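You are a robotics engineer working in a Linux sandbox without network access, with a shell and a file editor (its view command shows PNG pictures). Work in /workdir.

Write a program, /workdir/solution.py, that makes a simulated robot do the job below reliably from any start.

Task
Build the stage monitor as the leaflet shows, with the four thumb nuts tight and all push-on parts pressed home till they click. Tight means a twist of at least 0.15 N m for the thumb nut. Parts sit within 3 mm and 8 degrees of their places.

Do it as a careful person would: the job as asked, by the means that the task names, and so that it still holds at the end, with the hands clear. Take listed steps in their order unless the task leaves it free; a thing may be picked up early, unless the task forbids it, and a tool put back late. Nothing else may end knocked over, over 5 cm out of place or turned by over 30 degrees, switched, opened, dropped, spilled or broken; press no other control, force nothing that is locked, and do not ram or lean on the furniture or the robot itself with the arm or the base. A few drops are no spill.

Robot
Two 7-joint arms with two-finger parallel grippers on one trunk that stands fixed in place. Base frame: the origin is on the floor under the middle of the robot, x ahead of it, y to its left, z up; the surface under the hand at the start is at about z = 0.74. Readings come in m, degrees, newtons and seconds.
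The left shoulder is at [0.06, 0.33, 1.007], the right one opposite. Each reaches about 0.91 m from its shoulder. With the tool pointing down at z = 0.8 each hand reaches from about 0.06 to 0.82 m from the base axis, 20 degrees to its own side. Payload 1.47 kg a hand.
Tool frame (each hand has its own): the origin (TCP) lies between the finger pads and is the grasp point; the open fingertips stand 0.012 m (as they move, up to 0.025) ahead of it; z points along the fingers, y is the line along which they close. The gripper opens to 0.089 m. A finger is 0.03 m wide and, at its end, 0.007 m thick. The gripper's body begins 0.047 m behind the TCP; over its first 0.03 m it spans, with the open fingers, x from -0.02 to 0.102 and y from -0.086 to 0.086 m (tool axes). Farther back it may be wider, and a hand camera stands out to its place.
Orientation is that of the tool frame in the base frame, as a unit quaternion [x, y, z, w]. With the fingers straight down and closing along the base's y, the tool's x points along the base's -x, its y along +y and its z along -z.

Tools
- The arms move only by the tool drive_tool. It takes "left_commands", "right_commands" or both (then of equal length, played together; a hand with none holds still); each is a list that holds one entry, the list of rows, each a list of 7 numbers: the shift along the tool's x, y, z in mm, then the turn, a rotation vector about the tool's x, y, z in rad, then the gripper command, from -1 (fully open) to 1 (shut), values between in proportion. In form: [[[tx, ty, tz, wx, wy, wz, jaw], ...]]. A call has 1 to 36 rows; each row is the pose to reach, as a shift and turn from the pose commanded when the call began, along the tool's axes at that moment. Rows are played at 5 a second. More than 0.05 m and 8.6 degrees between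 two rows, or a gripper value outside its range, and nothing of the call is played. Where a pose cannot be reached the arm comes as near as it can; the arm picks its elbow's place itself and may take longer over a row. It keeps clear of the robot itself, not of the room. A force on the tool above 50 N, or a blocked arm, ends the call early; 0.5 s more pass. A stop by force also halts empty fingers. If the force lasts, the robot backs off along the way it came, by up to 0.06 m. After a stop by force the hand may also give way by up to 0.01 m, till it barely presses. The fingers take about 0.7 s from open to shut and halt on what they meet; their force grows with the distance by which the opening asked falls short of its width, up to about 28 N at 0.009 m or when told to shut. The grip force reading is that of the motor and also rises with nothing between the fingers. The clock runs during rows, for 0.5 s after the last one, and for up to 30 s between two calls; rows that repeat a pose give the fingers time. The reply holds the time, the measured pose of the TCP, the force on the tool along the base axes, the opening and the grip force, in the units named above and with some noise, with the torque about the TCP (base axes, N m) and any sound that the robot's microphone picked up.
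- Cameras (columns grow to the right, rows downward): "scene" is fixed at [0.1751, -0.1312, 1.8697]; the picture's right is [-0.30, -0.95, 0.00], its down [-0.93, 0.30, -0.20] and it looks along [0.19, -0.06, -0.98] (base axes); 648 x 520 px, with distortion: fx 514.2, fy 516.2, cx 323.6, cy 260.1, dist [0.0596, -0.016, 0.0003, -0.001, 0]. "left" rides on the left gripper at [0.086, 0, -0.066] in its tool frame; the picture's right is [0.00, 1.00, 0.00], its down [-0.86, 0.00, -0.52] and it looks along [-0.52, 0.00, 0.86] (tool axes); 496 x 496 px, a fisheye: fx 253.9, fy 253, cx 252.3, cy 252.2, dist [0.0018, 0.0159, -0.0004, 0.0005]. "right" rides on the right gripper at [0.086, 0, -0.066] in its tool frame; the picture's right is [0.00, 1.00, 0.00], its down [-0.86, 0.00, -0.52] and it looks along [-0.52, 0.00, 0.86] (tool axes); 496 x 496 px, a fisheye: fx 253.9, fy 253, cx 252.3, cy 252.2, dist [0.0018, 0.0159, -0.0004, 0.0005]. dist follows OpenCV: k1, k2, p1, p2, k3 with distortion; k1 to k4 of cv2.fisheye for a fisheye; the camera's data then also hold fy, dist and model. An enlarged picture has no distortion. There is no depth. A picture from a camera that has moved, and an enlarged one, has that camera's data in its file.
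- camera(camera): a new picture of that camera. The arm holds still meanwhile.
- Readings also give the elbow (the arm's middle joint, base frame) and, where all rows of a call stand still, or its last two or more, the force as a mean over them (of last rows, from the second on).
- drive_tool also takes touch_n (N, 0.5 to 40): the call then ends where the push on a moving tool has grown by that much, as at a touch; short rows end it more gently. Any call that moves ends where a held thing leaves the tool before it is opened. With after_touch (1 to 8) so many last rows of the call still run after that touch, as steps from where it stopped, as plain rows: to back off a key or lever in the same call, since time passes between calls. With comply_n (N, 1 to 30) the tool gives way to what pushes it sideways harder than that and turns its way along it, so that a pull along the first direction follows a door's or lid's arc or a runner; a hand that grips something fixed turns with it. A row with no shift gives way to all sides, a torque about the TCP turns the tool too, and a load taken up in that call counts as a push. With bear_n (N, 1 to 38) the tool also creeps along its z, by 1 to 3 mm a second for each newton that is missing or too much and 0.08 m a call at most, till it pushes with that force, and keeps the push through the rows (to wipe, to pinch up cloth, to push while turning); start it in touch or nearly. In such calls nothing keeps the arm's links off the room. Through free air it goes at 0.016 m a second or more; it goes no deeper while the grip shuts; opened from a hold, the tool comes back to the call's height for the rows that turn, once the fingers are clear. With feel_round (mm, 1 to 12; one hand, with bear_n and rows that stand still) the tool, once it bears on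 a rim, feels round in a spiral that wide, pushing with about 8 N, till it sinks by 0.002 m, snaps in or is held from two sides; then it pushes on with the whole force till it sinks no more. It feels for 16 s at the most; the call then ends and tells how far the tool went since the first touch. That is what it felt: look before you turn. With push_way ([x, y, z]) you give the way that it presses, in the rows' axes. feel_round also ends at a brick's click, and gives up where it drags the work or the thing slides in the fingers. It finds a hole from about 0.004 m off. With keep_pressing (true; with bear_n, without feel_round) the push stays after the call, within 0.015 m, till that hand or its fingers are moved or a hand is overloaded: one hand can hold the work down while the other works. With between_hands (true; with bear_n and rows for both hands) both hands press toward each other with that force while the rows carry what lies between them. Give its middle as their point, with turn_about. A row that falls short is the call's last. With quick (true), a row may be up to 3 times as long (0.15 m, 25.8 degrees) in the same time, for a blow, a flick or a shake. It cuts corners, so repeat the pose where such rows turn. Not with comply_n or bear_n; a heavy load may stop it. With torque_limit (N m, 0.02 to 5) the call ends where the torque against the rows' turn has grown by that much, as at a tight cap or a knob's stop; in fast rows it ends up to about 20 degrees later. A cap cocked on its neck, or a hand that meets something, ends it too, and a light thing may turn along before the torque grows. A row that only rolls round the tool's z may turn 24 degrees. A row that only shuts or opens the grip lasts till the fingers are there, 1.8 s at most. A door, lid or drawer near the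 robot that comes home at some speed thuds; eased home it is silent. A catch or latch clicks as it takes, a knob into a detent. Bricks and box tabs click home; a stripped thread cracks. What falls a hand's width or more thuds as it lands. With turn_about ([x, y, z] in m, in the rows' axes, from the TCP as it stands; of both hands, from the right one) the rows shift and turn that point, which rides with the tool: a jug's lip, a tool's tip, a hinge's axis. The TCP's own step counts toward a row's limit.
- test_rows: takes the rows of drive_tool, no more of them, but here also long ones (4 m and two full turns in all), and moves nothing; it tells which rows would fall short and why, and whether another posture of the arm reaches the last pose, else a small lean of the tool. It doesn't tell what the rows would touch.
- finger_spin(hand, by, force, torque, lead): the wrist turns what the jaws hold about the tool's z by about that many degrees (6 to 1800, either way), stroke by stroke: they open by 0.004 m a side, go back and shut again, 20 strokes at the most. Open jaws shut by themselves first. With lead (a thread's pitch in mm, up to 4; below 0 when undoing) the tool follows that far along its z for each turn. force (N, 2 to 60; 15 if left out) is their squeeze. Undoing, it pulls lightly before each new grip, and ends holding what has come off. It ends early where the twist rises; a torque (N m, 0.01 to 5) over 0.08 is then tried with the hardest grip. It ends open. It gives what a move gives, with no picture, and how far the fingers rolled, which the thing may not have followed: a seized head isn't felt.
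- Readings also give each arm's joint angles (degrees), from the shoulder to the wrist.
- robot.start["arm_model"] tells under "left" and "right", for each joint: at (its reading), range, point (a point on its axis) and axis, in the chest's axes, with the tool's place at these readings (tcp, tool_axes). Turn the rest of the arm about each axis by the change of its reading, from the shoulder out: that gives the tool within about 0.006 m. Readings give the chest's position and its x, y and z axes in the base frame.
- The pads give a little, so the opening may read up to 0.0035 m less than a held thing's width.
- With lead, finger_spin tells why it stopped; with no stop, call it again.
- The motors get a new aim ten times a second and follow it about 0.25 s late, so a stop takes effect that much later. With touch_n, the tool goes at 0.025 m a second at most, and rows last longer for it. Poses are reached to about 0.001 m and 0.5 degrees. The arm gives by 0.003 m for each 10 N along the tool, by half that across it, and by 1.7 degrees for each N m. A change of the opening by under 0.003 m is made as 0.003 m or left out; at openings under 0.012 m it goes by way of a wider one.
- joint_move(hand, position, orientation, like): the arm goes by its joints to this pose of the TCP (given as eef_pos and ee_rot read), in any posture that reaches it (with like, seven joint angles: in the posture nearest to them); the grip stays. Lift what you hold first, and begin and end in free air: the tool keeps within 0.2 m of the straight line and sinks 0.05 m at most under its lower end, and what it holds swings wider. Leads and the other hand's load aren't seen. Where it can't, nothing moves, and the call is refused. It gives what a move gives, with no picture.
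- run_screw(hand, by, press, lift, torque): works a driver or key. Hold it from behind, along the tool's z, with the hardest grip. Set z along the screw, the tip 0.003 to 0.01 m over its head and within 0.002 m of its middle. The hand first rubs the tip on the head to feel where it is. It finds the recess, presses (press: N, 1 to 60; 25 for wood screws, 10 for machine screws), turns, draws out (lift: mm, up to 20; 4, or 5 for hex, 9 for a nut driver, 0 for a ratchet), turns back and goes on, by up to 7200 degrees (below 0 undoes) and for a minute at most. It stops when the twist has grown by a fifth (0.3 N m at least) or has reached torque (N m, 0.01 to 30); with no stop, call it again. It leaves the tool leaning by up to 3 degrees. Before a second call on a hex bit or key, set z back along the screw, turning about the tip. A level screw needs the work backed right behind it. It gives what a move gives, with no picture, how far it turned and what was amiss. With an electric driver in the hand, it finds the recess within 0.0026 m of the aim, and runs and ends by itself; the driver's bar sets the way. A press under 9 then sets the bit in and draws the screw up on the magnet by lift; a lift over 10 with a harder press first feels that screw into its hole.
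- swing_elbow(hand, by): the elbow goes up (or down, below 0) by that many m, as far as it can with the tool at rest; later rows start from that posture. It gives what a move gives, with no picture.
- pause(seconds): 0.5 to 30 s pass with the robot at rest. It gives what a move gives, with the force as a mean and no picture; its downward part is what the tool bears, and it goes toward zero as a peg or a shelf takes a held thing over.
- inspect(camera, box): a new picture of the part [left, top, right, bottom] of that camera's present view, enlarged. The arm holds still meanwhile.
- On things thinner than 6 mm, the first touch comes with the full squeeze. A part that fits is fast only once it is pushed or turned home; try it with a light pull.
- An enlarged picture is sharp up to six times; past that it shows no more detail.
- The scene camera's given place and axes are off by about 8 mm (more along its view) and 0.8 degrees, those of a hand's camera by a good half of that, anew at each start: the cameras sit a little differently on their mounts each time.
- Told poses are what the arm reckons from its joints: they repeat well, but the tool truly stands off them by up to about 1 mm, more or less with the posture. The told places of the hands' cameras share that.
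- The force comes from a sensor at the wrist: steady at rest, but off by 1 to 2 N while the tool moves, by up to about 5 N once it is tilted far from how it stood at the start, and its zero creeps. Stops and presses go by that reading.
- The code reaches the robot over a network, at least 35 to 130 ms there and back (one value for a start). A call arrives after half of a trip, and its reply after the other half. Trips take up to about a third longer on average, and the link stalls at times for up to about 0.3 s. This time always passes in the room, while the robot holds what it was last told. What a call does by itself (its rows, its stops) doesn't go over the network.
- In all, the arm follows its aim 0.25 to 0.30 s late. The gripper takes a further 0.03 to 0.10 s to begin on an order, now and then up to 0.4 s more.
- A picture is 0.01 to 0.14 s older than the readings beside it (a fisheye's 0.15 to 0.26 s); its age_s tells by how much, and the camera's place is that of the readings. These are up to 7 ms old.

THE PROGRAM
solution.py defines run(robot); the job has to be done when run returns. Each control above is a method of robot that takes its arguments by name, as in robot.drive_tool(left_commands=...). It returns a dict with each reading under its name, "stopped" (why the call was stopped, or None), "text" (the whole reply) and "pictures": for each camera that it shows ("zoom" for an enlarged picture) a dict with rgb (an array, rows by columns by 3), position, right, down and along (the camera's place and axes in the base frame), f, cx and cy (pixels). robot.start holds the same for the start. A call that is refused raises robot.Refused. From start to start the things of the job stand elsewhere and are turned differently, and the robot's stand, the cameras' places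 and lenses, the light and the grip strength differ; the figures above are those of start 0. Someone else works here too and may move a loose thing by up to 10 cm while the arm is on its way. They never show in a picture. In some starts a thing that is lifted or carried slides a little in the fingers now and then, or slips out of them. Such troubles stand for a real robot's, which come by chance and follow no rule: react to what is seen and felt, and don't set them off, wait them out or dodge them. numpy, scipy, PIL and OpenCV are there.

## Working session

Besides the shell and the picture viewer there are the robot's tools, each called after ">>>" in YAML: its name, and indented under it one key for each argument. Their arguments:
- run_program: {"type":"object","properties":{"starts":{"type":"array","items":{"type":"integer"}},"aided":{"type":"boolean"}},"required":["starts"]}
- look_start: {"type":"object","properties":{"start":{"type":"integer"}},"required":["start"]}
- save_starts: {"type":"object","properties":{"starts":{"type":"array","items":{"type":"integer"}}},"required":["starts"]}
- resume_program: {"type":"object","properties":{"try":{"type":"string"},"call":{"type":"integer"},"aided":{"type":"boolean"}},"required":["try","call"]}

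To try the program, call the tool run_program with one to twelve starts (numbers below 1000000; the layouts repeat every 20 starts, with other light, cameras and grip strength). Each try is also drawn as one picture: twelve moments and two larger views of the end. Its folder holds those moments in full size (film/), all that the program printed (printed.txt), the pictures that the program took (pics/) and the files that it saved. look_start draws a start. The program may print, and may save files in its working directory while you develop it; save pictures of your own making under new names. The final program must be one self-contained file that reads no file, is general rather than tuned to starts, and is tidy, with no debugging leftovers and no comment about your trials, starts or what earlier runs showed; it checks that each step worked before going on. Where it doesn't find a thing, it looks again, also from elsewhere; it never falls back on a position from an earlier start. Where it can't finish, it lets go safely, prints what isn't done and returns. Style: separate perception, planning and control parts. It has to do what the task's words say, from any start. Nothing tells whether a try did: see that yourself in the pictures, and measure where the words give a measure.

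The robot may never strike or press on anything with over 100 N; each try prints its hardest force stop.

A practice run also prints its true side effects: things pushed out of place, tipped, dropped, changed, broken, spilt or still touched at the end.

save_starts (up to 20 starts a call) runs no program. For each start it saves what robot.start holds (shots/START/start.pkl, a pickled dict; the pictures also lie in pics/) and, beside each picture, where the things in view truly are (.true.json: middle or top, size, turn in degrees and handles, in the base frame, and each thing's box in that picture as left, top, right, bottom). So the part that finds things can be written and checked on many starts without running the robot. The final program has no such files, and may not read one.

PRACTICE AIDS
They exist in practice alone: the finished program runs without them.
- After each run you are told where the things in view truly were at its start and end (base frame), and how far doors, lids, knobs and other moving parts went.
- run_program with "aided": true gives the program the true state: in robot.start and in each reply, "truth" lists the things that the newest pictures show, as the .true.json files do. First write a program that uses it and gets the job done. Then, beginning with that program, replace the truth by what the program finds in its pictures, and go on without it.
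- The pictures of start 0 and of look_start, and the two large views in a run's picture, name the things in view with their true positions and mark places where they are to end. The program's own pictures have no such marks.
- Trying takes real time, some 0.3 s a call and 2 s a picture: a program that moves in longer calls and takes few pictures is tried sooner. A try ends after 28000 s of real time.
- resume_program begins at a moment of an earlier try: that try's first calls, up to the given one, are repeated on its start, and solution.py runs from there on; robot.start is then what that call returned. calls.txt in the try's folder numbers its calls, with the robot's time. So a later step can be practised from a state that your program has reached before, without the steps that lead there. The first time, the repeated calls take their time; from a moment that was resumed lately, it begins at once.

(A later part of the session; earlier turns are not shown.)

```bash
cd /workdir && cat src/b_things.py
```

```text
# ======================================================================================
# The things of the job
# ======================================================================================

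TABLE = 0.74
CABINET_TOP = TABLE + 0.1
TRAY_FLOOR = TABLE + 0.005
WOOD = np.array([195.0, 155.0, 105.0])  # pictures are balanced so that the baffle has this colour


@dataclass(frozen=True)
class Tone:
    """Turns colours into a number that is high on one material; 0.1 is a faint step."""
    measure: object
    least: float = -9.0  # the material never reads lower than this
    signed: bool = True  # if not, there are three numbers, and any change in them counts

    def __neg__(self):
        return Tone(lambda rgb: -self.measure(rgb))


def hue(weights, least):
    """A tone that does not depend on brightness."""
    return Tone(lambda rgb: rgb @ np.float32(weights) / (rgb.sum(-1) + 30), least)


ANY = Tone(lambda rgb: np.log(rgb + 20) / 2, signed=False)
DARK = Tone(lambda rgb: -np.log(rgb.max(-1) + 15) / 2, -2.42)
PALE = Tone(lambda rgb: np.log(rgb.min(-1) + 15) / 2, 2.2)
GLEAM = Tone(lambda rgb: np.maximum(PALE.measure(rgb), 2.33) * 1.5, 3.5)
WOODY = Tone(lambda rgb: (rgb @ np.float32([[1, -0.7], [0, 0], [-0.5, 2.6]])).min(-1) / 120, 0.2)
BLUE = hue((0, -1.5, 1.5), 0.1)
RED = hue((1.3, -1.6, 0.3), 0.15)
YELLOW = hue((0.5, 1, -1.5), 0.2)
TEAL = hue((-1.6, 0.8, 0.8), 0.08)


# Shapes are convex pieces, each given by its corners; their arguments are in millimetres.
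def ring(radius, z, x=0, y=0, count=48):
    a = np.linspace(0, 2 * np.pi, count, endpoint=False)
    return np.c_[x + radius * np.cos(a), y + radius * np.sin(a), np.full(count, z)] * MM


def drum(*profile, x=0, y=0):
    """A body of revolution through (radius, height) pairs."""
    return np.vstack([ring(radius, z, x, y) for radius, z in profile])


def block(xs, ys, zs):
    return np.array(list(itertools.product(xs, ys, zs))) * MM


def rod(start, end, radius):
    circle = ring(radius, 0, count=16) @ turn_onto(UP, np.subtract(end, start)).T
    return np.vstack([circle + np.array(point) * MM for point in (start, end)])


def lugged_plate(*heights):
    """The outline that gasket and woofer share."""
    return np.vstack([ring(radius, z, x, y) for z in heights
                      for x, y, radius in [(0, 0, 58), *((x, y, 9) for x, y in LUGS)]])


def bent_bar(radius, foot):
    bend = [(60 + 12 * np.cos(a), 0, 29 + 12 * np.sin(a)) for a in np.linspace(0, np.pi / 2, 3)]
    path = [(72, 0, foot), *bend]
    path += [(-x, y, z) for x, y, z in path[::-1]]
    return [rod(start, end, radius) for start, end in zip(path, path[1:])]


@dataclass
class Patch:
    """Convex pieces whose joint outline shows in a tone."""
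    tone: Tone
    pieces: list
    behind: list = ()  # pieces that may hide some of that outline
    slack: float = 1.0  # above 1 for a gleam, whose edges shift with the light
    side: int = 0  # 1 if it shows only from above its top, -1 if only from below that

    def shows_to(self, eye):
        return self.side * (eye[2] - self.pieces[0][:, 2].max()) >= 0


@dataclass(eq=False)
class Kind:
    """A kind of thing, in its own frame: the origin under its middle, z up as it is fitted."""
    name: str
    patches: list
    solid: list
    lying: list = ()  # other patches, if it looks different on its side
    count: int = 1
    grain: float = 1.3 * MM  # the pixel size at which it is searched for
    symmetry: float = 0  # the turn about z that leaves it alike; 0 for a round thing
    rests: list = ((0, 0),)  # how it is laid out: (tilt about x, mm that a rack lifts it)
    tumbles: list = ((45, 0), (90, 0), (135, 0), (180, 0))  # how it may lie after a fall
    least_support: float = 0.55  # of its outline, for it to be believed
    hold: tuple = ()  # the point, in mm, on which the pads close
    headings: tuple = (0,)  # of the tool as it holds, beyond those that symmetry gives
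    width: float = 0  # of what the pads close on
    depth: float = 4.5 * MM  # how far the fingertips reach past the hold
    seats: list = ()  # in mm: a part's places on the cabinet, or a tray's places for the bars
    entry: float = 0  # how far above its seat it begins to engage
    leeway: float = 0  # how far above its seat it may be let go
    proud: float = MM  # how far above its seat it rests till it is fastened
    press_gap: float = None  # the opening at which the fingertips bear on its top
    side: str = "right"  # of the cabinet, where it is looked for first

    def looks(self, pose):
        return self.lying if self.lying and pose.axis[2] < 0.7 else self.patches

    @cached_property
    def corners(self):
        return np.vstack(self.solid)

    @cached_property
    def middle(self):
        return (self.corners.min(0) + self.corners.max(0)) / 2

    @cached_property
    def core(self):
        """The middle of its longest piece."""
        return max(self.solid, key=lambda piece: np.ptp(piece, axis=0).max()).mean(0)

    @cached_property
    def size(self):
        return np.linalg.norm(self.corners - self.middle, axis=1).max()

    @property
    def play(self):
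        """The most that it stands above its seat once it has gone in."""
        return max(self.leeway, self.proud) + 2.5 * MM

    @cached_property
    def seated(self):
        """The kind as it shows in its seat, without what the baffle hides."""
        floor = (-1, -1, -self.seats[0][2] * MM)
        return replace(self, patches=[
            replace(patch, pieces=[np.maximum(piece, floor) for piece in patch.pieces])
            for patch in self.patches])


@dataclass(eq=False)
class Thing:
    kind: Kind
    pose: Pose
    support: float = 1.0  # the share of its outline that the pictures bear out

    @property
    def middle(self):
        return self.pose(self.kind.middle)

    @property
    def tilt(self):
        return angle_between(self.pose.axis, UP)

    @property
    def has_tumbled(self):
        return all(abs(self.tilt - tilt) > 20 for tilt, _ in self.kind.rests)

    @property
    def pieces(self):
        return [self.pose(piece) for piece in self.kind.solid]

    @property
    def top(self):
        """The middle of its highest part."""
        corners = self.pose(self.kind.corners)
        return corners[corners[:, 2] > corners[:, 2].max() - 0.5 * MM].mean(0)

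    def covers(self, points):
        """Which points lie within its extent as seen from above."""
        local, corners = self.pose.local(points)[..., :2], self.kind.corners[:, :2]
        return ((local > corners.min(0)) & (local < corners.max(0))).all(-1)


LUGS = [(-45, -45), (45, 45), (-45, 45), (45, -45)]
STUDS = [(x, y + 62) for x, y in LUGS]
CORNER_PINS = [(-79, -134), (79, -134), (79, 134), (-79, 134)]
HOLES = [(0, 62, 49), (0, -60, 20.5), (-62, -82, 16.2), (62, -82, 16.2), (-66, -14, 5.2),
         (-72, 39, 4.2), (-72, 85, 4.2), (72, 39, 4.2), (72, 85, 4.2)]

CABINET = Kind(
    "cabinet", grain=4 * MM, symmetry=360,
    patches=[Patch(WOODY, [block((-95, 95), (-150, 150), (0,))]),
             *(Patch(-WOODY, [ring(r, 0, x, y)]) for x, y, r in HOLES)],
    solid=[block((-95, 95), (-150, 150), (-100, 0)), drum((3, 0), (3, 12.5), y=-124),
           *(drum((2.5, 0), (2.5, 17), x=x, y=y) for x, y in STUDS),
           *(drum((4, 0), (4, 8.5), x=x, y=y) for x, y in CORNER_PINS)])

# The leaflet is a tent card; its origin is the middle of the foot that faces the robot.
LEAFLET = Kind("leaflet", [], [block((x - 3, 270), (-215, 215), (0, 2 * x + 40))
                               for x in range(0, 130, 20)])
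# Round the cabinet's first place: the strip of table that is worked on, and the far left corner,
# which the hands keep out of.
WORK_AREA = Kind("work area", [], [block((-240, 360), (-650, 490), (0,))])
KEEP_OUT = np.array([(140, 455, 600), (370, 250, 600), (900, 250, 600), (140, 900, 600)]) * MM


def tray(name, tone, racks, seats=()):
    rims = [*(block((-160, 160), (y * 119, y * 125), (0, 12)) for y in (-1, 1)),
            *(block((x * 154, x * 160), (-125, 125), (0, 12)) for x in (-1, 1))]
    return Kind(name, [Patch(tone, [block((-160, 160), (-125, 125), (0, 11))]),
                       *(Patch(-tone, [rack]) for rack in racks)],
                [block((-160, 160), (-125, 125), (0, 5)), *rims, *racks],
                grain=4 * MM, symmetry=360, seats=seats)


TRAYS = {
    "right": tray("teal tray", TEAL, [block((15, 45), (-100, -70), (5, 24))]),
    "left": tray("yellow tray", YELLOW,
                 [*(block((x - 11, x + 11), (-107, -37), (5, 19)) for x in (-27, 117)),
                  *(block((x - 4, x + 4), (-22, 114), (5, 13)) for x in (-104, -49))],
                 seats=[(45, -50.3, 8), (45, -92.3, 8)])}

TUBE_SOLID = [drum((15, 0), (16, 3), (16, 49)), drum((21, 48.5), (21, 58.5))]
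TUBE = Kind(
    "port tube", [Patch(DARK, TUBE_SOLID)], TUBE_SOLID, count=2, grain=2.5 * MM,
    rests=[(0, 0), (84, 0), (180, 0)], tumbles=[(60, 0), (110, 0)], least_support=0.5,
    hold=(0, 0, 53.5), width=42 * MM, seats=[(-62, -82, -48.5), (62, -82, -48.5)],
    entry=48.5 * MM, leeway=23 * MM, press_gap=34 * MM)

GASKET = Kind(
    "gasket",
    [Patch(RED, [lugged_plate(0, 5)]), Patch(-RED, [ring(48, 5)]),
     *(Patch(ANY, [ring(3.3, 5, x, y)]) for x, y in LUGS)],
    [lugged_plate(0, 5)], grain=2.5 * MM, symmetry=90, rests=[(0, 0), (0, 8)],
    tumbles=[(20, 0), (40, 0)], least_support=0.45,
    hold=(0, 51.5, 2.5), headings=(0, 180), width=11 * MM, depth=3.5 * MM,
    seats=[(0, 62, 0)], entry=17 * MM, leeway=3 * MM, side="left")

WOOFER_PLUG = drum((11, 45), (11, 64), (8, 71), (2, 74))
WOOFER = Kind(
    "woofer",
    [Patch(DARK, [lugged_plate(47, 50)]), Patch(YELLOW, [ring(38.2, 49.7)], [WOOFER_PLUG]),
     *(Patch(ANY, [ring(3.3, 50, x, y)], [WOOFER_PLUG]) for x, y in LUGS)],
    [lugged_plate(46, 50), drum((30, 0), (46, 46)), WOOFER_PLUG], grain=2.5 * MM, symmetry=90,
    tumbles=[(20, 0), (40, 0), (60, 0)], least_support=0.45,
    hold=(0, 0, 58), headings=range(0, 90, 15), width=22 * MM, depth=6 * MM,
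    seats=[(0, 62, -41)], entry=41 * MM, leeway=2 * MM, side="left")

NUT_SOLID = [drum((10, 0), (10, 10.8), (9.5, 11.7))]
NUT = Kind(
    "thumb nut",
    [*(Patch(ANY, [ring(radius, z)], side=side)
       for z, side in ((11.7, 1), (0, -1)) for radius in (9.6, 2.7)), Patch(ANY, NUT_SOLID)],
    NUT_SOLID, count=4, grain=1.1 * MM, tumbles=[(45, 0), (90, 0)],
    hold=(0, 0, 7.5), width=21 * MM, depth=4 * MM, seats=[(x, y, 8.5) for x, y in STUDS],
    entry=8.5 * MM, leeway=4.5 * MM, proud=4.4 * MM, press_gap=0)

TWEETER_BODY = drum((18.5, 0), (18.5, 17.5))
TWEETER_FLANGE = drum((25, 17.5), (25, 28), (23.7, 29.7))
TWEETER = Kind(
    "tweeter",
    [Patch(ANY, [ring(23.7, 29.7)], side=1),
     Patch(DARK, [drum((12, 29.7), (10.4, 32.2), (6, 35), (0.5, 36))], side=1),
     Patch(DARK, [TWEETER_BODY], [TWEETER_FLANGE * (1.04, 1.04, 1)], side=1),
     Patch(DARK, [TWEETER_BODY], side=-1), Patch(ANY, [TWEETER_FLANGE], [TWEETER_BODY], side=-1)],
    [TWEETER_BODY, TWEETER_FLANGE], grain=1.8 * MM,
    tumbles=[(35, 0), (70, 0), (100, 0), (135, 0), (170, 0)],
    hold=(0, 0, 24), width=50 * MM, depth=5 * MM, seats=[(0, -60, -19)], entry=19 * MM,
    leeway=8 * MM)

HORN_SOLID = [drum((28.8, 0), (29, 24.2))]
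HORN = Kind(
    "horn", [Patch(BLUE, HORN_SOLID)], HORN_SOLID, grain=2 * MM, hold=(0, 0, 16),
    width=58 * MM, depth=7 * MM, seats=[(0, -60, 0)], entry=16 * MM, leeway=6 * MM,
    proud=2 * MM, press_gap=47 * MM)

BAR_SOLID = [*bent_bar(5, 13), *(drum((2, 0), (4, 4), (4, 11), x=x) for x in (-72, 72)),
             *(drum((7, 11), (7, 13), x=x) for x in (-72, 72))]
BAR = Kind(
    "guard bar",
    [Patch(ANY, BAR_SOLID[3:4], BAR_SOLID[2:5:2]),
     Patch(ANY, [*BAR_SOLID[:3], BAR_SOLID[10]], BAR_SOLID[3:4]),
     Patch(ANY, [*BAR_SOLID[4:7], BAR_SOLID[9]], BAR_SOLID[3:4])],
    BAR_SOLID, count=2, grain=2 * MM, symmetry=180,
    lying=[Patch(GLEAM, bent_bar(2.7, 3), slack=2), Patch(ANY, BAR_SOLID[7:], BAR_SOLID[:7], 1.3)],
    rests=[(94, 0), (110, 0)], tumbles=[(70, 0), (130, 0)], least_support=0.5,
    hold=(30, 0, 41), headings=(0, 180), width=10 * MM, depth=7 * MM,
    seats=[(0, 39, -11), (0, 85, -11)], entry=11 * MM, leeway=6 * MM, proud=1.5 * MM,
    press_gap=0, side="left")

FUSE_CAP, FUSE_STEM = drum((8.5, 18.2), (8.5, 32)), drum((3, 0), (5, 3), (5, 18.2))
FUSE = Kind(
    "fuse", [Patch(RED, [FUSE_CAP]), Patch(ANY, [FUSE_STEM], [drum((9.5, 17.2), (9.5, 32))])],
    [FUSE_CAP, FUSE_STEM], rests=[(0, 1), (88, 0)], tumbles=[(60, 0), (110, 0), (180, 0)],
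    least_support=0.62, hold=(0, 0, 25), width=17 * MM, seats=[(-66, -14, -18)],
    entry=18 * MM, leeway=9 * MM, proud=6.5 * MM, press_gap=0)

KNOB_SOLID = [drum((11.5, 0), (11.5, 16.3))]
KNOB = Kind(
    "level knob",
    [Patch(PALE, [ring(11.4, 16.3)], side=1), Patch(ANY, KNOB_SOLID),
     *(Patch(ANY, [ring(radius, 0)], side=-1) for radius in (11.4, 3.3))], KNOB_SOLID,
    hold=(0, 0, 10), width=23 * MM, depth=5 * MM, seats=[(0, -124, 2)],
    entry=10.5 * MM, leeway=4 * MM, proud=1.5 * MM, press_gap=0)

BUMPER_SOLID = [drum((11.1, 0), (11, 8.5), (10.7, 13.3), (4, 16))]
BUMPER = Kind(
    "bumper", [Patch(DARK, BUMPER_SOLID)], BUMPER_SOLID, count=4, least_support=0.62,
    hold=(0, 0, 8), width=22 * MM, seats=[(x, y, 0) for x, y in CORNER_PINS],
    entry=8.5 * MM, leeway=2.5 * MM, press_gap=0)

LEAFLET_ORDER = [TUBE, GASKET, WOOFER, NUT, TWEETER, HORN, BAR, FUSE, KNOB, BUMPER]
SEARCH_ORDER = [WOOFER, GASKET, BAR, HORN, TUBE, TWEETER, FUSE, NUT, KNOB, BUMPER]

FULL_GAP = 0.0889
LENS = np.array([0.086, 0, -0.066])  # in the tool's frame, as are the pieces below
HAND_BODY = [
    np.vstack([block((-22, 27), (-54, 54), (-45,)), block((-40, 40), (-50, 50), (-150,))]),
    drum((42, -150), (42, -185)), drum((42, -185), (60, -215), (60, -290)),
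    block((-61, -30), (-22, 22), (-79, -122)),
    np.vstack([block((68, 108), (-19, 19), (-80,)), block((92,), (-19, 19), (-62, -102)),
               block((35,), (-8, 8), (-112, -130))])]


def fingertip(gap):
    """How far the fingertips stand ahead of the TCP; they swing on 55 mm links."""
    return np.sqrt(0.055 ** 2 - (gap / 2 - 0.009) ** 2) - 0.03


def finger_pieces(gap):
    """Convex pieces that cover both fingers."""
    y, z = gap / 2 / MM, fingertip(gap) / MM
    pad = block((-15, 15), (y, y + 7), (z, z - 42))
    backing = block((-9, 9), (y, y + 14), (z - 8, z - 42))
    inner_link = np.vstack([block((-16, 16), (y + 2, y + 16), (z - 40,)),
                            block((-16, 16), (10, 28), (-60,))])
    outer_link = np.vstack([block((-8, 8), (y + 6, y + 18), (z - 42,)),
                            block((-8, 8), (40, 54 + 0.75 * y), (z - 66, z - 82))])
    return [piece * (1, side, 1) for piece in (pad, backing, inner_link, outer_link)
            for side in (1, -1)]
```

```bash
cd /workdir && cat src/c1_view.py src/c2_find.py
```

```text
# ======================================================================================
# Perception
# ======================================================================================

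class View:
    """One picture of a hand's camera, with the lens and the fingers that show in it."""

    def __init__(self, picture, tool, gap, mount, gains):
        axes = np.transpose([picture["right"], picture["down"], picture["along"]])
        told = Pose(picture["position"], Rotation.from_matrix(axes).as_matrix())
        self.tool, self.camera = tool, told.nudged(mount)
        self.gap, self.gains, self.rgb = gap, np.float32(gains), picture["rgb"]
        self.focal = np.array([picture["f"], picture.get("fy", picture["f"])])
        self.centre = np.array([picture["cx"], picture["cy"]])
        self.fisheye = picture["dist"] if picture.get("model") == "fisheye" else None

    def pixels(self, points):
        """Where points given in the camera's frame appear."""
        if self.fisheye is None:
            return points[..., :2] / np.maximum(points[..., 2:], 1e-6) * self.focal + self.centre
        radius = np.maximum(np.hypot(points[..., 0], points[..., 1]), 1e-9)
        angle = np.arctan2(radius, points[..., 2])
        bent = angle * np.polyval([*self.fisheye[::-1], 1], angle ** 2)
        return points[..., :2] * (bent / radius)[..., None] * self.focal + self.centre

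    def project(self, points):
        return self.pixels(self.camera.local(points))

    def colours(self, pixels):
        """Balanced colours at a 2-D array of pixels."""
        return cv2.remap(self.rgb, np.float32(pixels), None, cv2.INTER_LINEAR) * self.gains

    def frames(self, pixels):
        """Which pixels lie in the picture."""
        inside = ((pixels > 1) & (pixels < np.array(self.rgb.shape[1::-1]) - 2)).all(-1)
        if self.fisheye is not None:
            inside &= np.linalg.norm((pixels - self.centre) / self.focal, axis=-1) < 1.05
        return inside

    def unhidden(self, points, margin=1.5 * MM):
        """Which points, given in the camera's frame, are clear of the hand itself."""
        to_camera = self.camera.inverse() @ self.tool
        flat = points[..., :2] / np.maximum(points[..., 2:], 1e-6)
        clear = flat[..., 1] < 0.7
        for piece in map(to_camera, finger_pieces(self.gap)):
            clear &= beyond_hull(piece[:, :2] / piece[:, 2:], flat) > margin / 0.11
        return clear


def beyond_hull(corners, points):
    """About how far 2-D points lie outside the convex hull of corners; below 0 within it."""
    hull = corners[cv2.convexHull(np.float32(corners), returnPoints=False)[:, 0]]
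    normals = unit(np.roll(hull, -1, 0) - hull) @ [[0, -1], [1, 0]]
    return (points @ normals.T - (hull * normals).sum(1)).max(-1)


def outline(pieces, eye, spacing, behind=()):
    """Points on the silhouette of convex pieces, and the outward direction at each."""
    middle = np.vstack(pieces).mean(0)
    sight = Pose(eye, turn_onto(UP, unit(middle - eye)))
    step = spacing / np.linalg.norm(middle - eye)

    def flatten(points):
        local = sight.local(points)
        return local[:, :2] / np.maximum(local[:, 2:], 1e-3)

    flats, found = [flatten(piece) for piece in (*pieces, *behind)], []
    for piece, flat in zip(pieces, flats):
        order = cv2.convexHull(np.float32(flat), returnPoints=False)[:, 0]
        order = np.r_[order, order[0]]
        sides = np.diff(flat[order], axis=0)
        run = np.r_[0, np.cumsum(np.linalg.norm(sides, axis=1))]
        count = int(np.clip(run[-1] / step, 16, 120))
        at = (np.arange(count) + 0.5) * run[-1] / count
        points = np.transpose([np.interp(at, run, column) for column in piece[order].T])
        side = np.searchsorted(run, at) - 1
        normals = unit(sides[side]) @ [[0, -1], [1, 0]]
        outside = flatten(points) + normals * step * 0.4
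        keep = np.ones(count, bool)
        for other in flats:
            if other is not flat:
                keep &= beyond_hull(other, outside) > 0
        outward = unit(np.cross(points - eye, np.diff(piece[order], axis=0)[side]))
        outward *= np.sign((outward * (normals @ sight.R.T[:2])).sum(1))[:, None]
        found.append(np.c_[points, outward][keep])
    found = np.vstack(found)
    return found[:, :3], found[:, 3:]


class Edges:
    """The edges that a view shows near the outlines of patches that stand at a given pose."""

    def __init__(self, view, patches, seen, reach):
        self.view = view
        found = [self.search(patch, seen, reach) for patch in patches
                 if patch.shows_to(seen.inverse().p)]
        self.points, self.normals, self.levels, self.found = map(np.concatenate, zip(*found))
        self.weights = np.concatenate([np.full(len(f[0]), 1 / (len(f[0]) + 30)) for f in found])

    def search(self, patch, seen, reach):
        view = self.view
        points, outward = outline(patch.pieces, seen.inverse().p, 1.2 * MM, patch.behind)
        here, outward = seen(points), outward @ seen.R.T
        pixels = view.pixels(here)
        across = (view.pixels(here + outward * 1e-4) - pixels) / 1e-4
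        keep = view.frames(pixels) & view.unhidden(here)
        points, pixels, across = points[keep], pixels[keep], across[keep]
        if not len(points):
            return points, pixels, np.zeros(0), np.zeros(0, bool)
        along = view.pixels(here[keep] + np.cross(unit(here), outward)[keep] * 1e-4) - pixels
        normals = unit(along) @ [[0, -1], [1, 0]]
        normals /= (normals * across).sum(1)[:, None]
        pixel = 1 / np.median(np.linalg.norm(across, axis=1))
        step = max(0.6 * pixel, reach / 16)
        reach = max(reach, 2.5 * pixel, 1.2 * MM * patch.slack)
        offsets = np.arange(-reach - 3 * step, reach + 3.5 * step, step)
        probes = pixels[:, None] + offsets[:, None] * across[:, None]
        rgb = sum(view.colours(probes + k * unit(along)[:, None]) for k in (-1.5, 0, 1.5)) / 3
        rgb = ndimage.gaussian_filter1d(rgb, 1.3, axis=1, mode="nearest")
        drop = -np.gradient(patch.tone.measure(rgb), axis=1) * 4
        if not patch.tone.signed:
            drop = np.linalg.norm(drop, axis=-1)
        inner = drop[:, 1:-1]
        peaks = (inner >= drop[:, :-2]) & (inner > drop[:, 2:]) & (inner > 0.06)
        peaks &= view.frames(probes[:, 1:-1])
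        merit = peaks * inner / (1 + (offsets[1:-1] / reach) ** 2 * 2)
        best, rows = merit.argmax(1) + 1, np.arange(len(points))
        before, top, after = (drop[rows, best + k] for k in (-1, 0, 1))
        shift = 0.5 * (before - after) / np.minimum(before - 2 * top + after, -1e-9)
        levels = (pixels * normals).sum(1) + offsets[best] + np.clip(shift, -1, 1) * step
        return points, normals / patch.slack, levels / patch.slack, peaks.any(1)

    def misses(self, seen):
        """How far each outline point lies outside its edge; a miss of 1 m where it has none."""
        pixels = self.view.pixels(seen(self.points))
        return np.where(self.found, (pixels * self.normals).sum(1) - self.levels, 1.0)

    def support(self, seen):
        """The share of the visible outline that lies on an edge; small patches count more."""
        tolerance = 0.7 * np.maximum(np.linalg.norm(seen(self.points), axis=1) / self.view.focal[0], MM)
        return (abs(self.misses(seen)) < tolerance) @ self.weights / max(self.weights.sum(), 0.3)


def fit_outlines(patches, views, place, spread, reach):
    """Finds the x for which place(view, x), a pose in the camera's frame, fits all views.

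    spread holds how far each entry of x may be from 0. Gives x and, for each view, the
    share of the visible outline that lies on an edge.
    """
    spread = np.array(spread, float)
    x, moves = np.zeros(len(spread)), np.diag(spread)[spread > 0]
    reaches = [reach]
    while reaches[-1] > 1.3 * MM or len(reaches) < 3:
        reaches.append(max(reaches[-1] * 0.6, 1.2 * MM))
    for reach in reaches:
        edges = [Edges(view, patches, place(view, x), reach) for view in views]

        def misses(x):
            return np.concatenate([e.misses(place(e.view, x)) for e in edges])

        miss = misses(x)
        J = np.transpose([(misses(x + move * 1e-3) - miss) * 1e3 for move in moves])
        so_far, step = x[spread > 0] / spread[spread > 0], np.zeros(len(moves))
        for scale in reach * np.array([1, 0.5, 0.3, 0.2, 0.2]):
            weights = (miss < 0.5) / (1 + ((miss + J @ step) / scale) ** 2) ** 2 / (5 * scale) ** 2
            step = -np.linalg.solve(J.T * weights @ J + np.eye(len(moves)),
                                    J.T * weights @ miss + so_far)
        x = x + step @ moves
    return x, np.array([e.support(place(e.view, x)) for e in edges])


def adjust(thing, views, pivot, spread, reach):
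    """The thing fitted to the views; spread is in mm and degrees, along and about the pivot's axes."""
    offset = pivot.inverse() @ thing.pose
    x, support = fit_outlines(thing.kind.looks(thing.pose), views,
                              lambda view, x: view.camera.inverse() @ pivot.nudged(x) @ offset,
                              np.r_[np.array(spread[:3]) * MM, np.radians(spread[3:])], reach)
    return Thing(thing.kind, pivot.nudged(x) @ offset, min(support.mean(), support[-1]))


def best(things):
    return max(things, key=lambda thing: thing.support)


def calibrate(views, cabinet, spread):
    """The camera's offset on its mount, and the cabinet's pose, from views at several headings."""
    def place(view, x):
        return view.camera.nudged(x[:6]).inverse() @ cabinet.nudged(x[6:])

    spreads = [0.01] * 3 + [0.02] * 3 + [spread, spread, 0, 0, 0, spread * 10]
    x, support = fit_outlines(CABINET.patches, views, place, spreads, 14 * MM)
    return x[:6], cabinet.nudged(x[6:]), support


def colour_gains(view, cabinet):
    """Channel gains that give the baffle its usual colour."""
    points = cabinet(block(np.arange(-85, 86, 5), np.arange(-40, 6, 5), (0,)))
    pixels = view.project(points[view.unhidden(view.camera.local(points), 0.005)])
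    return np.float32(view.gains * WOOD / np.median(view.colours(pixels[None])[0], axis=0))


def plan_view(view, centre, half, grain):
    """The picture laid on the level plane through centre, and where it shows that plane."""
    count = int(np.ceil(half / grain))
    ticks = (np.arange(4 * count + 2) - 2 * count - 0.5) * grain / 2
    x, y = np.meshgrid(ticks, ticks)
    points = view.camera.local(centre + np.dstack([x, y, np.zeros_like(x)]))
    pixels = view.pixels(points)
    rgb = cv2.resize(view.colours(pixels), None, fx=0.5, fy=0.5, interpolation=cv2.INTER_AREA)
    return rgb, view.frames(pixels[::2, ::2]) & view.unhidden(points[::2, ::2], 5 * MM)


def edge_directions(rgb, tone):
    """Per pixel a complex number of size up to 1: the way out of the tone's material.

    Where the tone has no sign, the two sides are alike, so the angle is doubled.
    """
    layers = np.maximum(tone.measure(rgb), tone.least)
    down, right = np.gradient(cv2.GaussianBlur(np.float32(layers), (0, 0), 1.1), axis=(0, 1))
    slope = -(right + 1j * down)
    if not tone.signed:
        squared = (slope ** 2).mean(-1)
        return squared / (abs(squared) + 0.012 ** 2)
    return slope / np.hypot(abs(slope), 0.02)


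def resting_poses(kind, rest, centre):
    """The kind in every heading, with its middle over centre, at rest on the level of centre."""
    tilt, lift = rest
    span = 360 if tilt % 180 else kind.symmetry
    count = int(np.ceil(np.radians(span) * kind.size / (2.4 * kind.grain))) or 1
    for yaw in np.arange(count) * span / count:
        R = turn_z(yaw) @ turn([np.radians(tilt), 0, 0])
        foot = 0 if kind is CABINET else (kind.corners @ R.T)[:, 2].min()
        yield Pose(centre - np.r_[(R @ kind.middle)[:2], foot - lift * MM], R)


def stencils(kind, pose, eye, plane, wing):
    """By tone, the edge directions that the kind would show in a plan view round plane."""
    def laid_flat(points):
        points = pose(points)
        flat = eye + (points - eye) * (plane[2] - eye[2]) / (points[:, 2:] - eye[2]) - plane
        return (flat[:, 0] + 1j * flat[:, 1]) / kind.grain

    patches = [patch for patch in kind.looks(pose) if patch.shows_to(pose.local(eye))]
    drawn = {patch.tone: np.zeros((2 * wing + 1,) * 2, complex) for patch in patches}
    for patch in patches:
        points, outward = outline(patch.pieces, pose.local(eye), kind.grain, patch.behind)
        at = laid_flat(points)
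        along = laid_flat(points + np.cross(unit(points - pose.local(eye)), outward) * MM) - at
        cells = [np.clip(np.rint(v).astype(int) + wing, 0, 2 * wing) for v in (at.imag, at.real)]
        across = 1j * along / abs(along)
        np.add.at(drawn[patch.tone], tuple(cells), across if patch.tone.signed else across ** 2)
    total = sum(abs(stencil).sum() for stencil in drawn.values())
    return {tone: stencil / total for tone, stencil in drawn.items()}


def two_layers(image):
    return np.float32(np.dstack([image.real, image.imag]))


def match(kind, view, centre, radius, least, rests=None):
    """Guesses at the kind in the square round centre whose outlines score at least so much."""
    plane = centre + UP * max(kind.middle[2], 0)
    wing = int(1.5 * kind.size / kind.grain) + 2
    rgb, shown = plan_view(view, plane, radius + wing * kind.grain, kind.grain)
    main = kind.patches[0].tone
    if main.signed and (shown & (main.measure(rgb) > main.least + 0.08)).sum() < 20:
        return []
    fields = {tone: two_layers(edge_directions(rgb, tone) * shown)
              for tone in {patch.tone for patch in (*kind.patches, *kind.lying)}}
    guesses = []
    for rest in rests or kind.rests:
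        poses = list(resting_poses(kind, rest, centre))
        scores = np.array([
            sum(cv2.matchTemplate(fields[tone], two_layers(stencil), cv2.TM_CCORR)
                for tone, stencil in stencils(kind, pose, view.camera.p, plane, wing).items())
            for pose in poses])
        peaks = scores >= ndimage.maximum_filter(scores, (9, 7, 7), mode=("wrap", "nearest", "nearest"))
        for k, i, j in np.argwhere(peaks & (scores > least)):
            shift = (np.array([j, i]) - scores.shape[1] // 2) * kind.grain
            guesses.append(Thing(kind, poses[k].shifted([*shift, 0]), scores[k, i, j]))
    return sorted(guesses, key=lambda guess: -guess.support)


def refine(thing, views, reach, rise=1.5):
    """A thing at rest, fitted to the views; it may be higher or lower than thought by rise mm."""
    lean = 8 if 15 < thing.tilt < 165 else 1 if thing.kind.hold else 0
    return adjust(thing, views, Pose(thing.middle), (10, 10, rise, lean, lean, 8), reach)


def identify(kind, view, point, level, rests):
    """Fits of the kind, at rest on that level, where a close view shows the point; best first."""
    fits, ray = [], point - view.camera.p
    for rest in rests:
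        height = next(resting_poses(kind, rest, UP * level))(kind.middle)[2]
        centre = point + ray * (height - point[2]) / ray[2]
        guesses = match(kind, view, np.r_[centre[:2], level], 0.008 + kind.size / 5, 0.2, [rest])
        fits += [refine(guess, [view], 2.2 * kind.grain) for guess in guesses[:3]
                 if guess.support > guesses[0].support - 0.15]
    return sorted(fits, key=oddness)


def oddness(thing):
    """Lower for a better fit; of two that look alike, the one that is the right way up wins."""
    return thing.tilt / 1800 - thing.support


def triangulate(thing, views, level):
    """The thing in whatever pose agrees best with close views from several sides."""
    kind, starts = thing.kind, [thing]
    rests = [(tilt, 0) for tilt in range(0, 181, 20) if tilt < max(*kind.rests, *kind.tumbles)[0] + 20]
    for view in views:
        for fit in identify(kind, view, thing.middle, level, rests)[:3]:
            nearer = unit(view.camera.p - fit.middle)
            starts += [Thing(kind, fit.pose.shifted(nearer * step * MM)) for step in (0, 6, 12, 20)]
    fits = [adjust(start, views, Pose(start.middle), (5, 5, 5, 15, 15, 15), 4 * MM) for start in starts]
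    return min(fits, key=oddness)


def find_leaflet(views, cabinet):
    """The leaflet that stands behind the cabinet, known by its white margins, or None."""
    grain, half = 4 * MM, 0.32
    centre = cabinet.at_height(TABLE).p + (0.14 + half, 0, 0)
    margins = False
    for view in views:
        rgb, shown = plan_view(view, centre, half, grain)
        level = rgb.min(-1)
        grey = shown & (level > 0.8 * rgb.max(-1)) & (level > 0.6 * WOOD.min())
        busy = cv2.morphologyEx(np.log(level + 20), cv2.MORPH_GRADIENT, np.ones((3, 3))) > 0.15
        thin = level > 1.25 * cv2.morphologyEx(level, cv2.MORPH_OPEN, np.ones((9, 9)))
        margins |= grey & busy & thin
    groups = ndimage.label(ndimage.binary_dilation(margins, iterations=2))[0] * margins
    sizes = np.bincount(groups.ravel())[1:]
    if not len(sizes) or sizes.max() < 300:
        return None
    cells = np.argwhere(groups == sizes.argmax() + 1)[:, ::-1] - len(margins) // 2
    points = centre + np.c_[cells * grain, np.zeros(len(cells))]

    def foot(heading):
        local = points @ turn_z(heading)
        return local[local[:, 0] < np.percentile(local[:, 0], 0.3) + 0.012]

    heading = max(np.arange(-35, 35.1, 0.5), key=lambda heading: len(foot(heading)))
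    low, high = foot(heading).min(0), foot(heading).max(0)
    return Thing(LEAFLET, Pose(R=turn_z(heading)) @ Pose((low[0], (low[1] + high[1]) / 2, TABLE)))
```

```bash
cd /workdir && cat src/c3_bench.py src/f_scout.py
```

```text
class Camera:
    """The camera of one hand, with what has been learnt about its mount and its colours."""

    def __init__(self, robot, side):
        self.robot, self.side = robot, side
        self.mount, self.gains = np.zeros(6), np.ones(3)
        self.wide = None

    def glance(self, tool, gap):
        picture = self.robot.camera(camera=self.side)["pictures"][self.side]
        self.wide = View(picture, tool, gap, self.mount, self.gains)
        return self.wide

    def zoom(self, point, half):
        """An enlarged view of a ball round the point, from where the last glance was taken."""
        wide, edge = self.wide, len(self.wide.rgb)
        seen = wide.camera.local(point)
        pixels = wide.pixels(seen + ring(half / MM, 0) @ turn_onto(UP, unit(seen)).T)
        radius = np.clip(np.ptp(pixels, axis=0).max() / 2, 0.07 * edge, 0.36 * edge)
        centre = np.clip((pixels.min(0) + pixels.max(0)) / 2, radius, edge - radius)
        box = [int(value) for value in (*(centre - radius), *(centre + radius))]
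        picture = self.robot.inspect(camera=self.side, box=box)["pictures"]["zoom"]
        return View(picture, wide.tool, wide.gap, self.mount, self.gains)

    def close_up(self, thing):
        return self.zoom(thing.middle, thing.kind.size + 0.015)


FAINT_SUPPORT, AMPLE_SUPPORT = 0.35, 0.75


def clash(a, b, view):
    """Whether two things lay claim to the same spot of a picture."""
    def within(thing, other):
        core = view.project(thing.pose(thing.kind.core))
        return any(beyond_hull(view.project(piece), core) < 0 for piece in other.pieces)

    return (a.kind is b.kind or a.kind.size <= b.kind.size) and within(a, b) or (
        (a.kind is b.kind or b.kind.size < a.kind.size) and within(b, a))


class Bench:
    """What is known of the table: the cabinet, the leaflet, the trays and the parts."""

    def __init__(self):
        self.cabinet, self.leaflet, self.area = None, None, None
        self.cabinet_lost = False  # the last look did not show it where it was
        self.trays = {}
        self.loose = []
        self.doubts = []  # loose things that are still to be seen from other sides
        self.phantoms = []  # what other sides did not bear out
        self.built = []  # the kind and seat of each part that is in place

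    def seat(self, place):
        return self.cabinet @ Pose(np.array(place) * MM)

    @property
    def fitted(self):
        return [Thing(kind, self.seat(place)) for kind, place in self.built]

    @property
    def tall(self):
        return [Thing(CABINET, self.cabinet), *filter(None, [self.leaflet])]

    def pieces(self, without=None):
        if self.cabinet is None:
            return []
        things = [*self.tall, *self.trays.values(), *self.loose, *self.fitted]
        return [self.area.pose(KEEP_OUT),
                *(piece for thing in things if thing is not without for piece in thing.pieces)]

    def of_kind(self, kind):
        return [thing for thing in self.loose if thing.kind is kind]

    def missing(self, kind):
        return kind.count - sum(thing.kind is kind for thing in self.loose + self.fitted)

    def forget(self, thing):
        self.loose = [other for other in self.loose if other is not thing]

    def distrust(self, thing):
        """Forgets a thing that could not be taken; the next search passes over an unlikely one."""
        self.forget(thing)
        if thing.has_tumbled:
            self.phantoms.append(replace(thing, support=0))

    def level(self, point):
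        """The height of the surface under a point."""
        if Thing(CABINET, self.cabinet).covers(point):
            return CABINET_TOP
        tray = self.trays.get(TRAYS["left" if self.cabinet.local(point)[1] > 0 else "right"])
        return TRAY_FLOOR if tray is None or tray.covers(point) else TABLE

    def sight_cabinet(self, view, point, in_front=(), guesses=()):
        """Takes the cabinet's pose anew, so that it agrees with this camera round the point.

        It is looked for near where it was and at the guesses. Tells whether the view bears it out.
        """
        was = Pose(self.cabinet.at_height(CABINET_TOP).p, turn_z(self.cabinet.heading))
        hiding = [was.local(piece) for thing in (*self.fitted, *in_front) for piece in thing.pieces]
        kind = replace(CABINET, patches=[replace(patch, behind=hiding) for patch in CABINET.patches])

        def fit(pose, shift, spin, reach):
            return adjust(Thing(kind, pose), [view], Pose(pose(was.local(point))),
                          (shift, shift, 1, 0, 0, spin), reach * MM)

        def better(now, start, margin):
            moved = fit(fit(start, 8, 3, 16).pose, 4, 2, 5)
            return moved if moved.support > now.support + margin else now

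        now = better(fit(was, 2, 0.5, 3), was, 0.03)
        if now.support < 0.8:
            for start in [*guesses, *map(was.shifted, ring(14, 0, count=6))]:
                now = better(now, start, 0.12)
        self.cabinet_lost = now.support < 0.5
        if not self.cabinet_lost:
            self.cabinet = now.pose
        return not self.cabinet_lost

    def shows_seated(self, camera, kind, place):
        """Whether a close view shows the part straight in its seat, if not yet home."""
        seat = self.seat(place)
        view = camera.close_up(Thing(kind, seat))
        starts = [Thing(kind.seated, seat.shifted(UP * rise))
                  for rise in np.arange(0, kind.play + 5 * MM, 2.5 * MM)]
        fits = [adjust(start, [view], Pose(start.middle), (2, 2, 1.5, 1, 1, 1), 4 * MM) for start in starts]

        def offset(thing):
            return seat.local(thing.middle) - kind.middle

        fit = max(fits, key=lambda thing: thing.support - np.hypot(*offset(thing)[:2]) / 0.02)
        return (fit.support > kind.least_support and fit.tilt < 6
                and np.hypot(*offset(fit)[:2]) < 3.5 * MM and offset(fit)[2] < kind.play + MM)

    def in_plain_view(self, thing, view):
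        """Whether the thing is in the work area, near enough, and hidden by nothing large."""
        middle, seen = thing.middle, view.camera.local(thing.middle)
        ray = np.linspace(middle, view.camera.p, 80)
        hidden = any(other.covers(ray[ray[:, 2] < other.top[2]]).any() for other in self.tall
                     if other.kind is LEAFLET or middle[2] < CABINET_TOP - 0.03)
        return (self.area.covers(middle) and not hidden
                and angle_between(middle - view.camera.p, -UP) < 48
                and view.frames(view.pixels(seen)) and view.unhidden(seen, 0.01))

    def find_tray(self, camera, kind, centre):
        guesses = match(kind, camera.wide, np.r_[centre[:2], TABLE], 0.14, 0.3)[:3]
        if guesses:
            view = camera.close_up(guesses[0])
            tray = best(refine(guess, [view], 0.008, rise=0.5) for guess in guesses)
            if tray.support > 0.25:
                self.trays[kind] = tray

    def check(self, camera):
        """Forgets the loose things that are no longer where they were."""
        for thing in self.loose:
            if self.in_plain_view(thing, camera.wide):
                now = refine(thing, [camera.close_up(thing)], 4 * MM, rise=1)
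                if now.support < 0.5 * thing.support:
                    self.forget(thing)

    def search_racks(self, camera):
        """A bar can only stand upright in its rack."""
        for tray in self.trays.values():
            for seat in tray.kind.seats:
                guess = Thing(BAR, tray.pose @ Pose(np.array(seat) * MM))
                if self.missing(BAR) and self.in_plain_view(guess, camera.wide):
                    view = camera.close_up(guess)
                    thing = best(refine(Thing(BAR, guess.pose @ Pose((0, aside * MM, 0))), [view],
                                        2 * MM, rise=1) for aside in (0, -2, 2, -4, 4))
                    if thing.support > 0.6:
                        self.admit(thing, camera.wide)

    def search(self, camera, kind, centre, thorough):
        """Looks for missing things of the kind on the level of centre, in the squares round it."""
        if kind is BAR:
            self.search_racks(camera)
        if not self.missing(kind):
            return
        half, wide, rests = 0.125, camera.wide, [*kind.rests, *kind.tumbles * thorough]
        guesses = [guess for x, y in itertools.product((-half, half), repeat=2)
                   for guess in match(kind, wide, centre + (x, y, 0), half, 0.3, rests)]
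        on_top = centre[2] > CABINET_TOP - 0.01
        looks, tried, faint = self.missing(kind) + 5, [], []
        for guess in sorted(guesses, key=lambda guess: -guess.support):
            if len(tried) == looks or not self.missing(kind):
                break
            known = [thing for thing in self.loose + self.fitted + self.phantoms
                     if thing.kind is kind or thing.support > AMPLE_SUPPORT
                     and (thing.kind.size < 0.05 or not on_top)]
            level = self.level(guess.pose(kind.core))
            if ((level == CABINET_TOP) == on_top and self.in_plain_view(guess, wide)
                    and not any(clash(guess, other, wide) for other in known + tried)):
                tried.append(guess)
                for thing in identify(kind, camera.close_up(guess), guess.middle, level, rests)[:1]:
                    if thing.support > AMPLE_SUPPORT and not thorough:
                        self.admit(thing, wide)
                    elif thing.support > FAINT_SUPPORT:
                        faint.append(thing)
        self.doubts += sorted(faint, key=lambda thing: -thing.support)[:self.missing(kind) + 1]

    def admit(self, thing, view):
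        """Takes the thing in, in place of any that explain the same spot less well."""
        rivals = [other for other in self.loose if clash(thing, other, view)]
        if self.missing(thing.kind) and all(other.support < thing.support - 0.1 for other in rivals):
            self.loose = [other for other in self.loose if other not in rivals] + [thing]


# ======================================================================================
# The job
# ======================================================================================

class Scout:
    """Sends the hands' cameras round the table to find what is on it."""

    # In the base frame: x, y, the tool's heading and the hand.
    OVERVIEWS = [(0.5, -0.25, 180, "right"), (0.45, -0.2, -90, "right"), (0.5, 0.1, 180, "left"),
                 (0.45, -0.5, 180, "right")]
    # Over the cabinet: the way along it, the tool's heading and its height.
    CALIBRATION_VIEWS = [(0, 180, 1.05), (-0.07, -90, 0.98), (0.05, 0, 1.05), (0.07, 90, 0.98),
                         (-0.05, -135, 1.0)]
    # From a tray's middle: ahead, away from the cabinet, the tool's heading and its height.
    TRAY_VIEWS = [(0, 0.03, 180, 1.05), (0, 0, 0, 1.0), (-0.1, 0.15, 180, 1.0), (0.1, 0.15, 180, 1.0),
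                  (0.14, -0.1, 180, 1.0), (-0.14, -0.1, 90, 1.0), (0, 0, -90, 0.96)]
    # From the cabinet's middle: ahead, to the left and the tool's heading.
    CABINET_VIEWS = [(0, 0, 180), (0, 0, 0), (-0.15, -0.07, 180), (-0.15, 0.07, 180),
                     (0.15, -0.05, -90), (0.15, 0.05, 90)]

    def __init__(self, crew):
        self.crew, self.bench = crew, crew.bench
        self.calibrated = set()

    def get_bearings(self):
        """Finds the cabinet, calibrates both cameras on it, and finds the trays and the parts."""
        for side in TRAYS:
            if side not in self.calibrated:
                if not self.calibrated:
                    self.find_cabinet()
                self.calibrate(side)
                self.survey_tray(SEARCH_ORDER, side, self.TRAY_VIEWS[0], thorough=False)
        self.find(SEARCH_ORDER)

    def find_cabinet(self):
        bench = self.bench
        for x, y, heading, side in self.OVERVIEWS:
            centre = np.array([x, y, CABINET_TOP])
            camera = self.crew.look_at(centre, heading, 1.1, side)
            guesses = match(CABINET, camera.wide, centre, 0.22, 0.2 if bench.built else 0.35) if camera else []
            poses = [guess.pose for guess in guesses[:4]]
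            if poses and not self.calibrated:
                bench.cabinet, bench.area = poses[0], Thing(WORK_AREA, poses[0])
                return
            poses = [pose for pose in poses if abs(wrap(pose.heading - bench.cabinet.heading)) < 60]
            if poses and bench.sight_cabinet(camera.wide, bench.cabinet.p, guesses=poses):
                return
        raise Mishap("the cabinet is not to be seen")

    def calibrate(self, side):
        """Learns how the camera sits on its mount, and where the cabinet is, from several sides."""
        bench, hand, wides, views = self.bench, self.crew.call(side), [], []
        hand.set_gap(0)
        hand.camera.mount = np.zeros(6)
        for along, heading, height in self.CALIBRATION_VIEWS:
            if camera := self.crew.look_at(bench.cabinet((0, along, 0)), heading, height, side):
                if not wides:
                    camera.gains = camera.wide.gains = colour_gains(camera.wide, bench.cabinet)
                wides.append(camera.wide)
                views += [camera.zoom(bench.cabinet((0, y, 0)), 0.11) for y in (-0.075, 0.075)]
        mount, cabinet, support = calibrate(views, bench.cabinet, 2 * MM if self.calibrated else 10 * MM)
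        if np.median(support) < 0.4:
            self.calibrated.clear()
            raise Mishap(f"the {side} camera does not show the cabinet clearly")
        hand.camera.mount, bench.cabinet = mount, cabinet
        bench.leaflet = bench.leaflet or find_leaflet(wides, cabinet)
        self.calibrated.add(side)

    def find(self, kinds, near=None):
        """Looks round till no part of these kinds is missing, in the likeliest places first."""
        def missing(side=None):
            return any(self.bench.missing(kind) for kind in kinds if side in (None, kind.side))

        for heading in (180, 0):
            if near is not None and missing():
                level = self.bench.level(near)
                self.survey(kinds, np.r_[near[:2], level], heading, level + 0.25)
        views = self.TRAY_VIEWS if near is not None else [*self.TRAY_VIEWS[1:], self.TRAY_VIEWS[0]]
        skipped = []
        for side, view in itertools.product(TRAYS, views):
            if missing(side):
                self.survey_tray(kinds, side, view)
            else:
                skipped.append((side, view))
        for x, y, heading in self.CABINET_VIEWS:
            if missing():
                target = self.bench.cabinet((x, y, 0))
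                self.survey(kinds, np.r_[target[:2], self.bench.level(target)], heading, 1.05)
        for side, view in skipped:
            if missing():
                self.survey_tray(kinds, side, view)
        self.bench.phantoms.clear()

    def survey_tray(self, kinds, side, view, thorough=True):
        bench, outward = self.bench, 1 if side == "left" else -1
        ahead, away, heading, height = view
        tray = bench.trays.get(TRAYS[side])
        middle = tray.pose.p if tray else bench.area.pose((0, 0.3 * outward, 0))
        target = np.array([middle[0] + ahead, middle[1] + away * outward, TRAY_FLOOR])
        if camera := self.crew.look_at(target, heading, height, side):
            if tray is None or view is self.TRAY_VIEWS[0]:
                bench.find_tray(camera, TRAYS[side], middle)
            self.search(kinds, camera, target, thorough)

    def survey(self, kinds, target, heading, height):
        if camera := self.crew.look_at(target, heading, height):
            self.search(kinds, camera, target, thorough=True)

    def search(self, kinds, camera, target, thorough):
        """Searches the camera's view round the target for missing parts of these kinds.

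        A thorough search also takes in the cabinet's top and things that have tumbled.
        Parts of other kinds are noted where they are plain to see.
        """
        bench = self.bench
        near_cabinet = np.linalg.norm((target - bench.cabinet.p)[:2]) < 0.25
        bench.check(camera)
        for kind in SEARCH_ORDER:
            sought = thorough and kind in kinds
            if sought or kind.side == camera.side:
                bench.search(camera, kind, np.r_[target[:2], TRAY_FLOOR], sought)
            if sought and near_cabinet:
                bench.search(camera, kind, bench.cabinet.at_height(CABINET_TOP).p, sought)
        doubts, bench.doubts, wide = bench.doubts, [], camera.wide
        for doubt in sorted(doubts, key=lambda doubt: -doubt.support):
            if (doubt.kind in kinds and bench.missing(doubt.kind)
                    and not any(clash(doubt, thing, wide) for thing in bench.loose)):
                self.study(doubt, wide)

    def study(self, doubt, wide):
        """Takes in a thing that one view suggests, if close looks from three sides bear it out."""
        views = [camera.close_up(doubt) for camera in self.crew.look_round(doubt.middle, 3)]
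        thing = triangulate(doubt, views, self.bench.level(doubt.middle)) if views else doubt
        if thing.support > thing.kind.least_support + 0.18 * thing.has_tumbled:
            self.bench.admit(thing, wide)
        else:
            self.bench.phantoms.append(replace(doubt, support=0))

    def confirm(self, kind, place):
        """Whether a look from one side or another shows the part in its seat."""
        for _ in range(2):
            sighted = False
            for camera in self.crew.look_round(self.bench.seat(place).p, 3):
                sighted |= self.bench.sight_cabinet(camera.wide, self.bench.seat(place).p)
                if self.bench.shows_seated(camera, kind, place):
                    return True
            if sighted:
                break
            self.find_cabinet()
        return False
```

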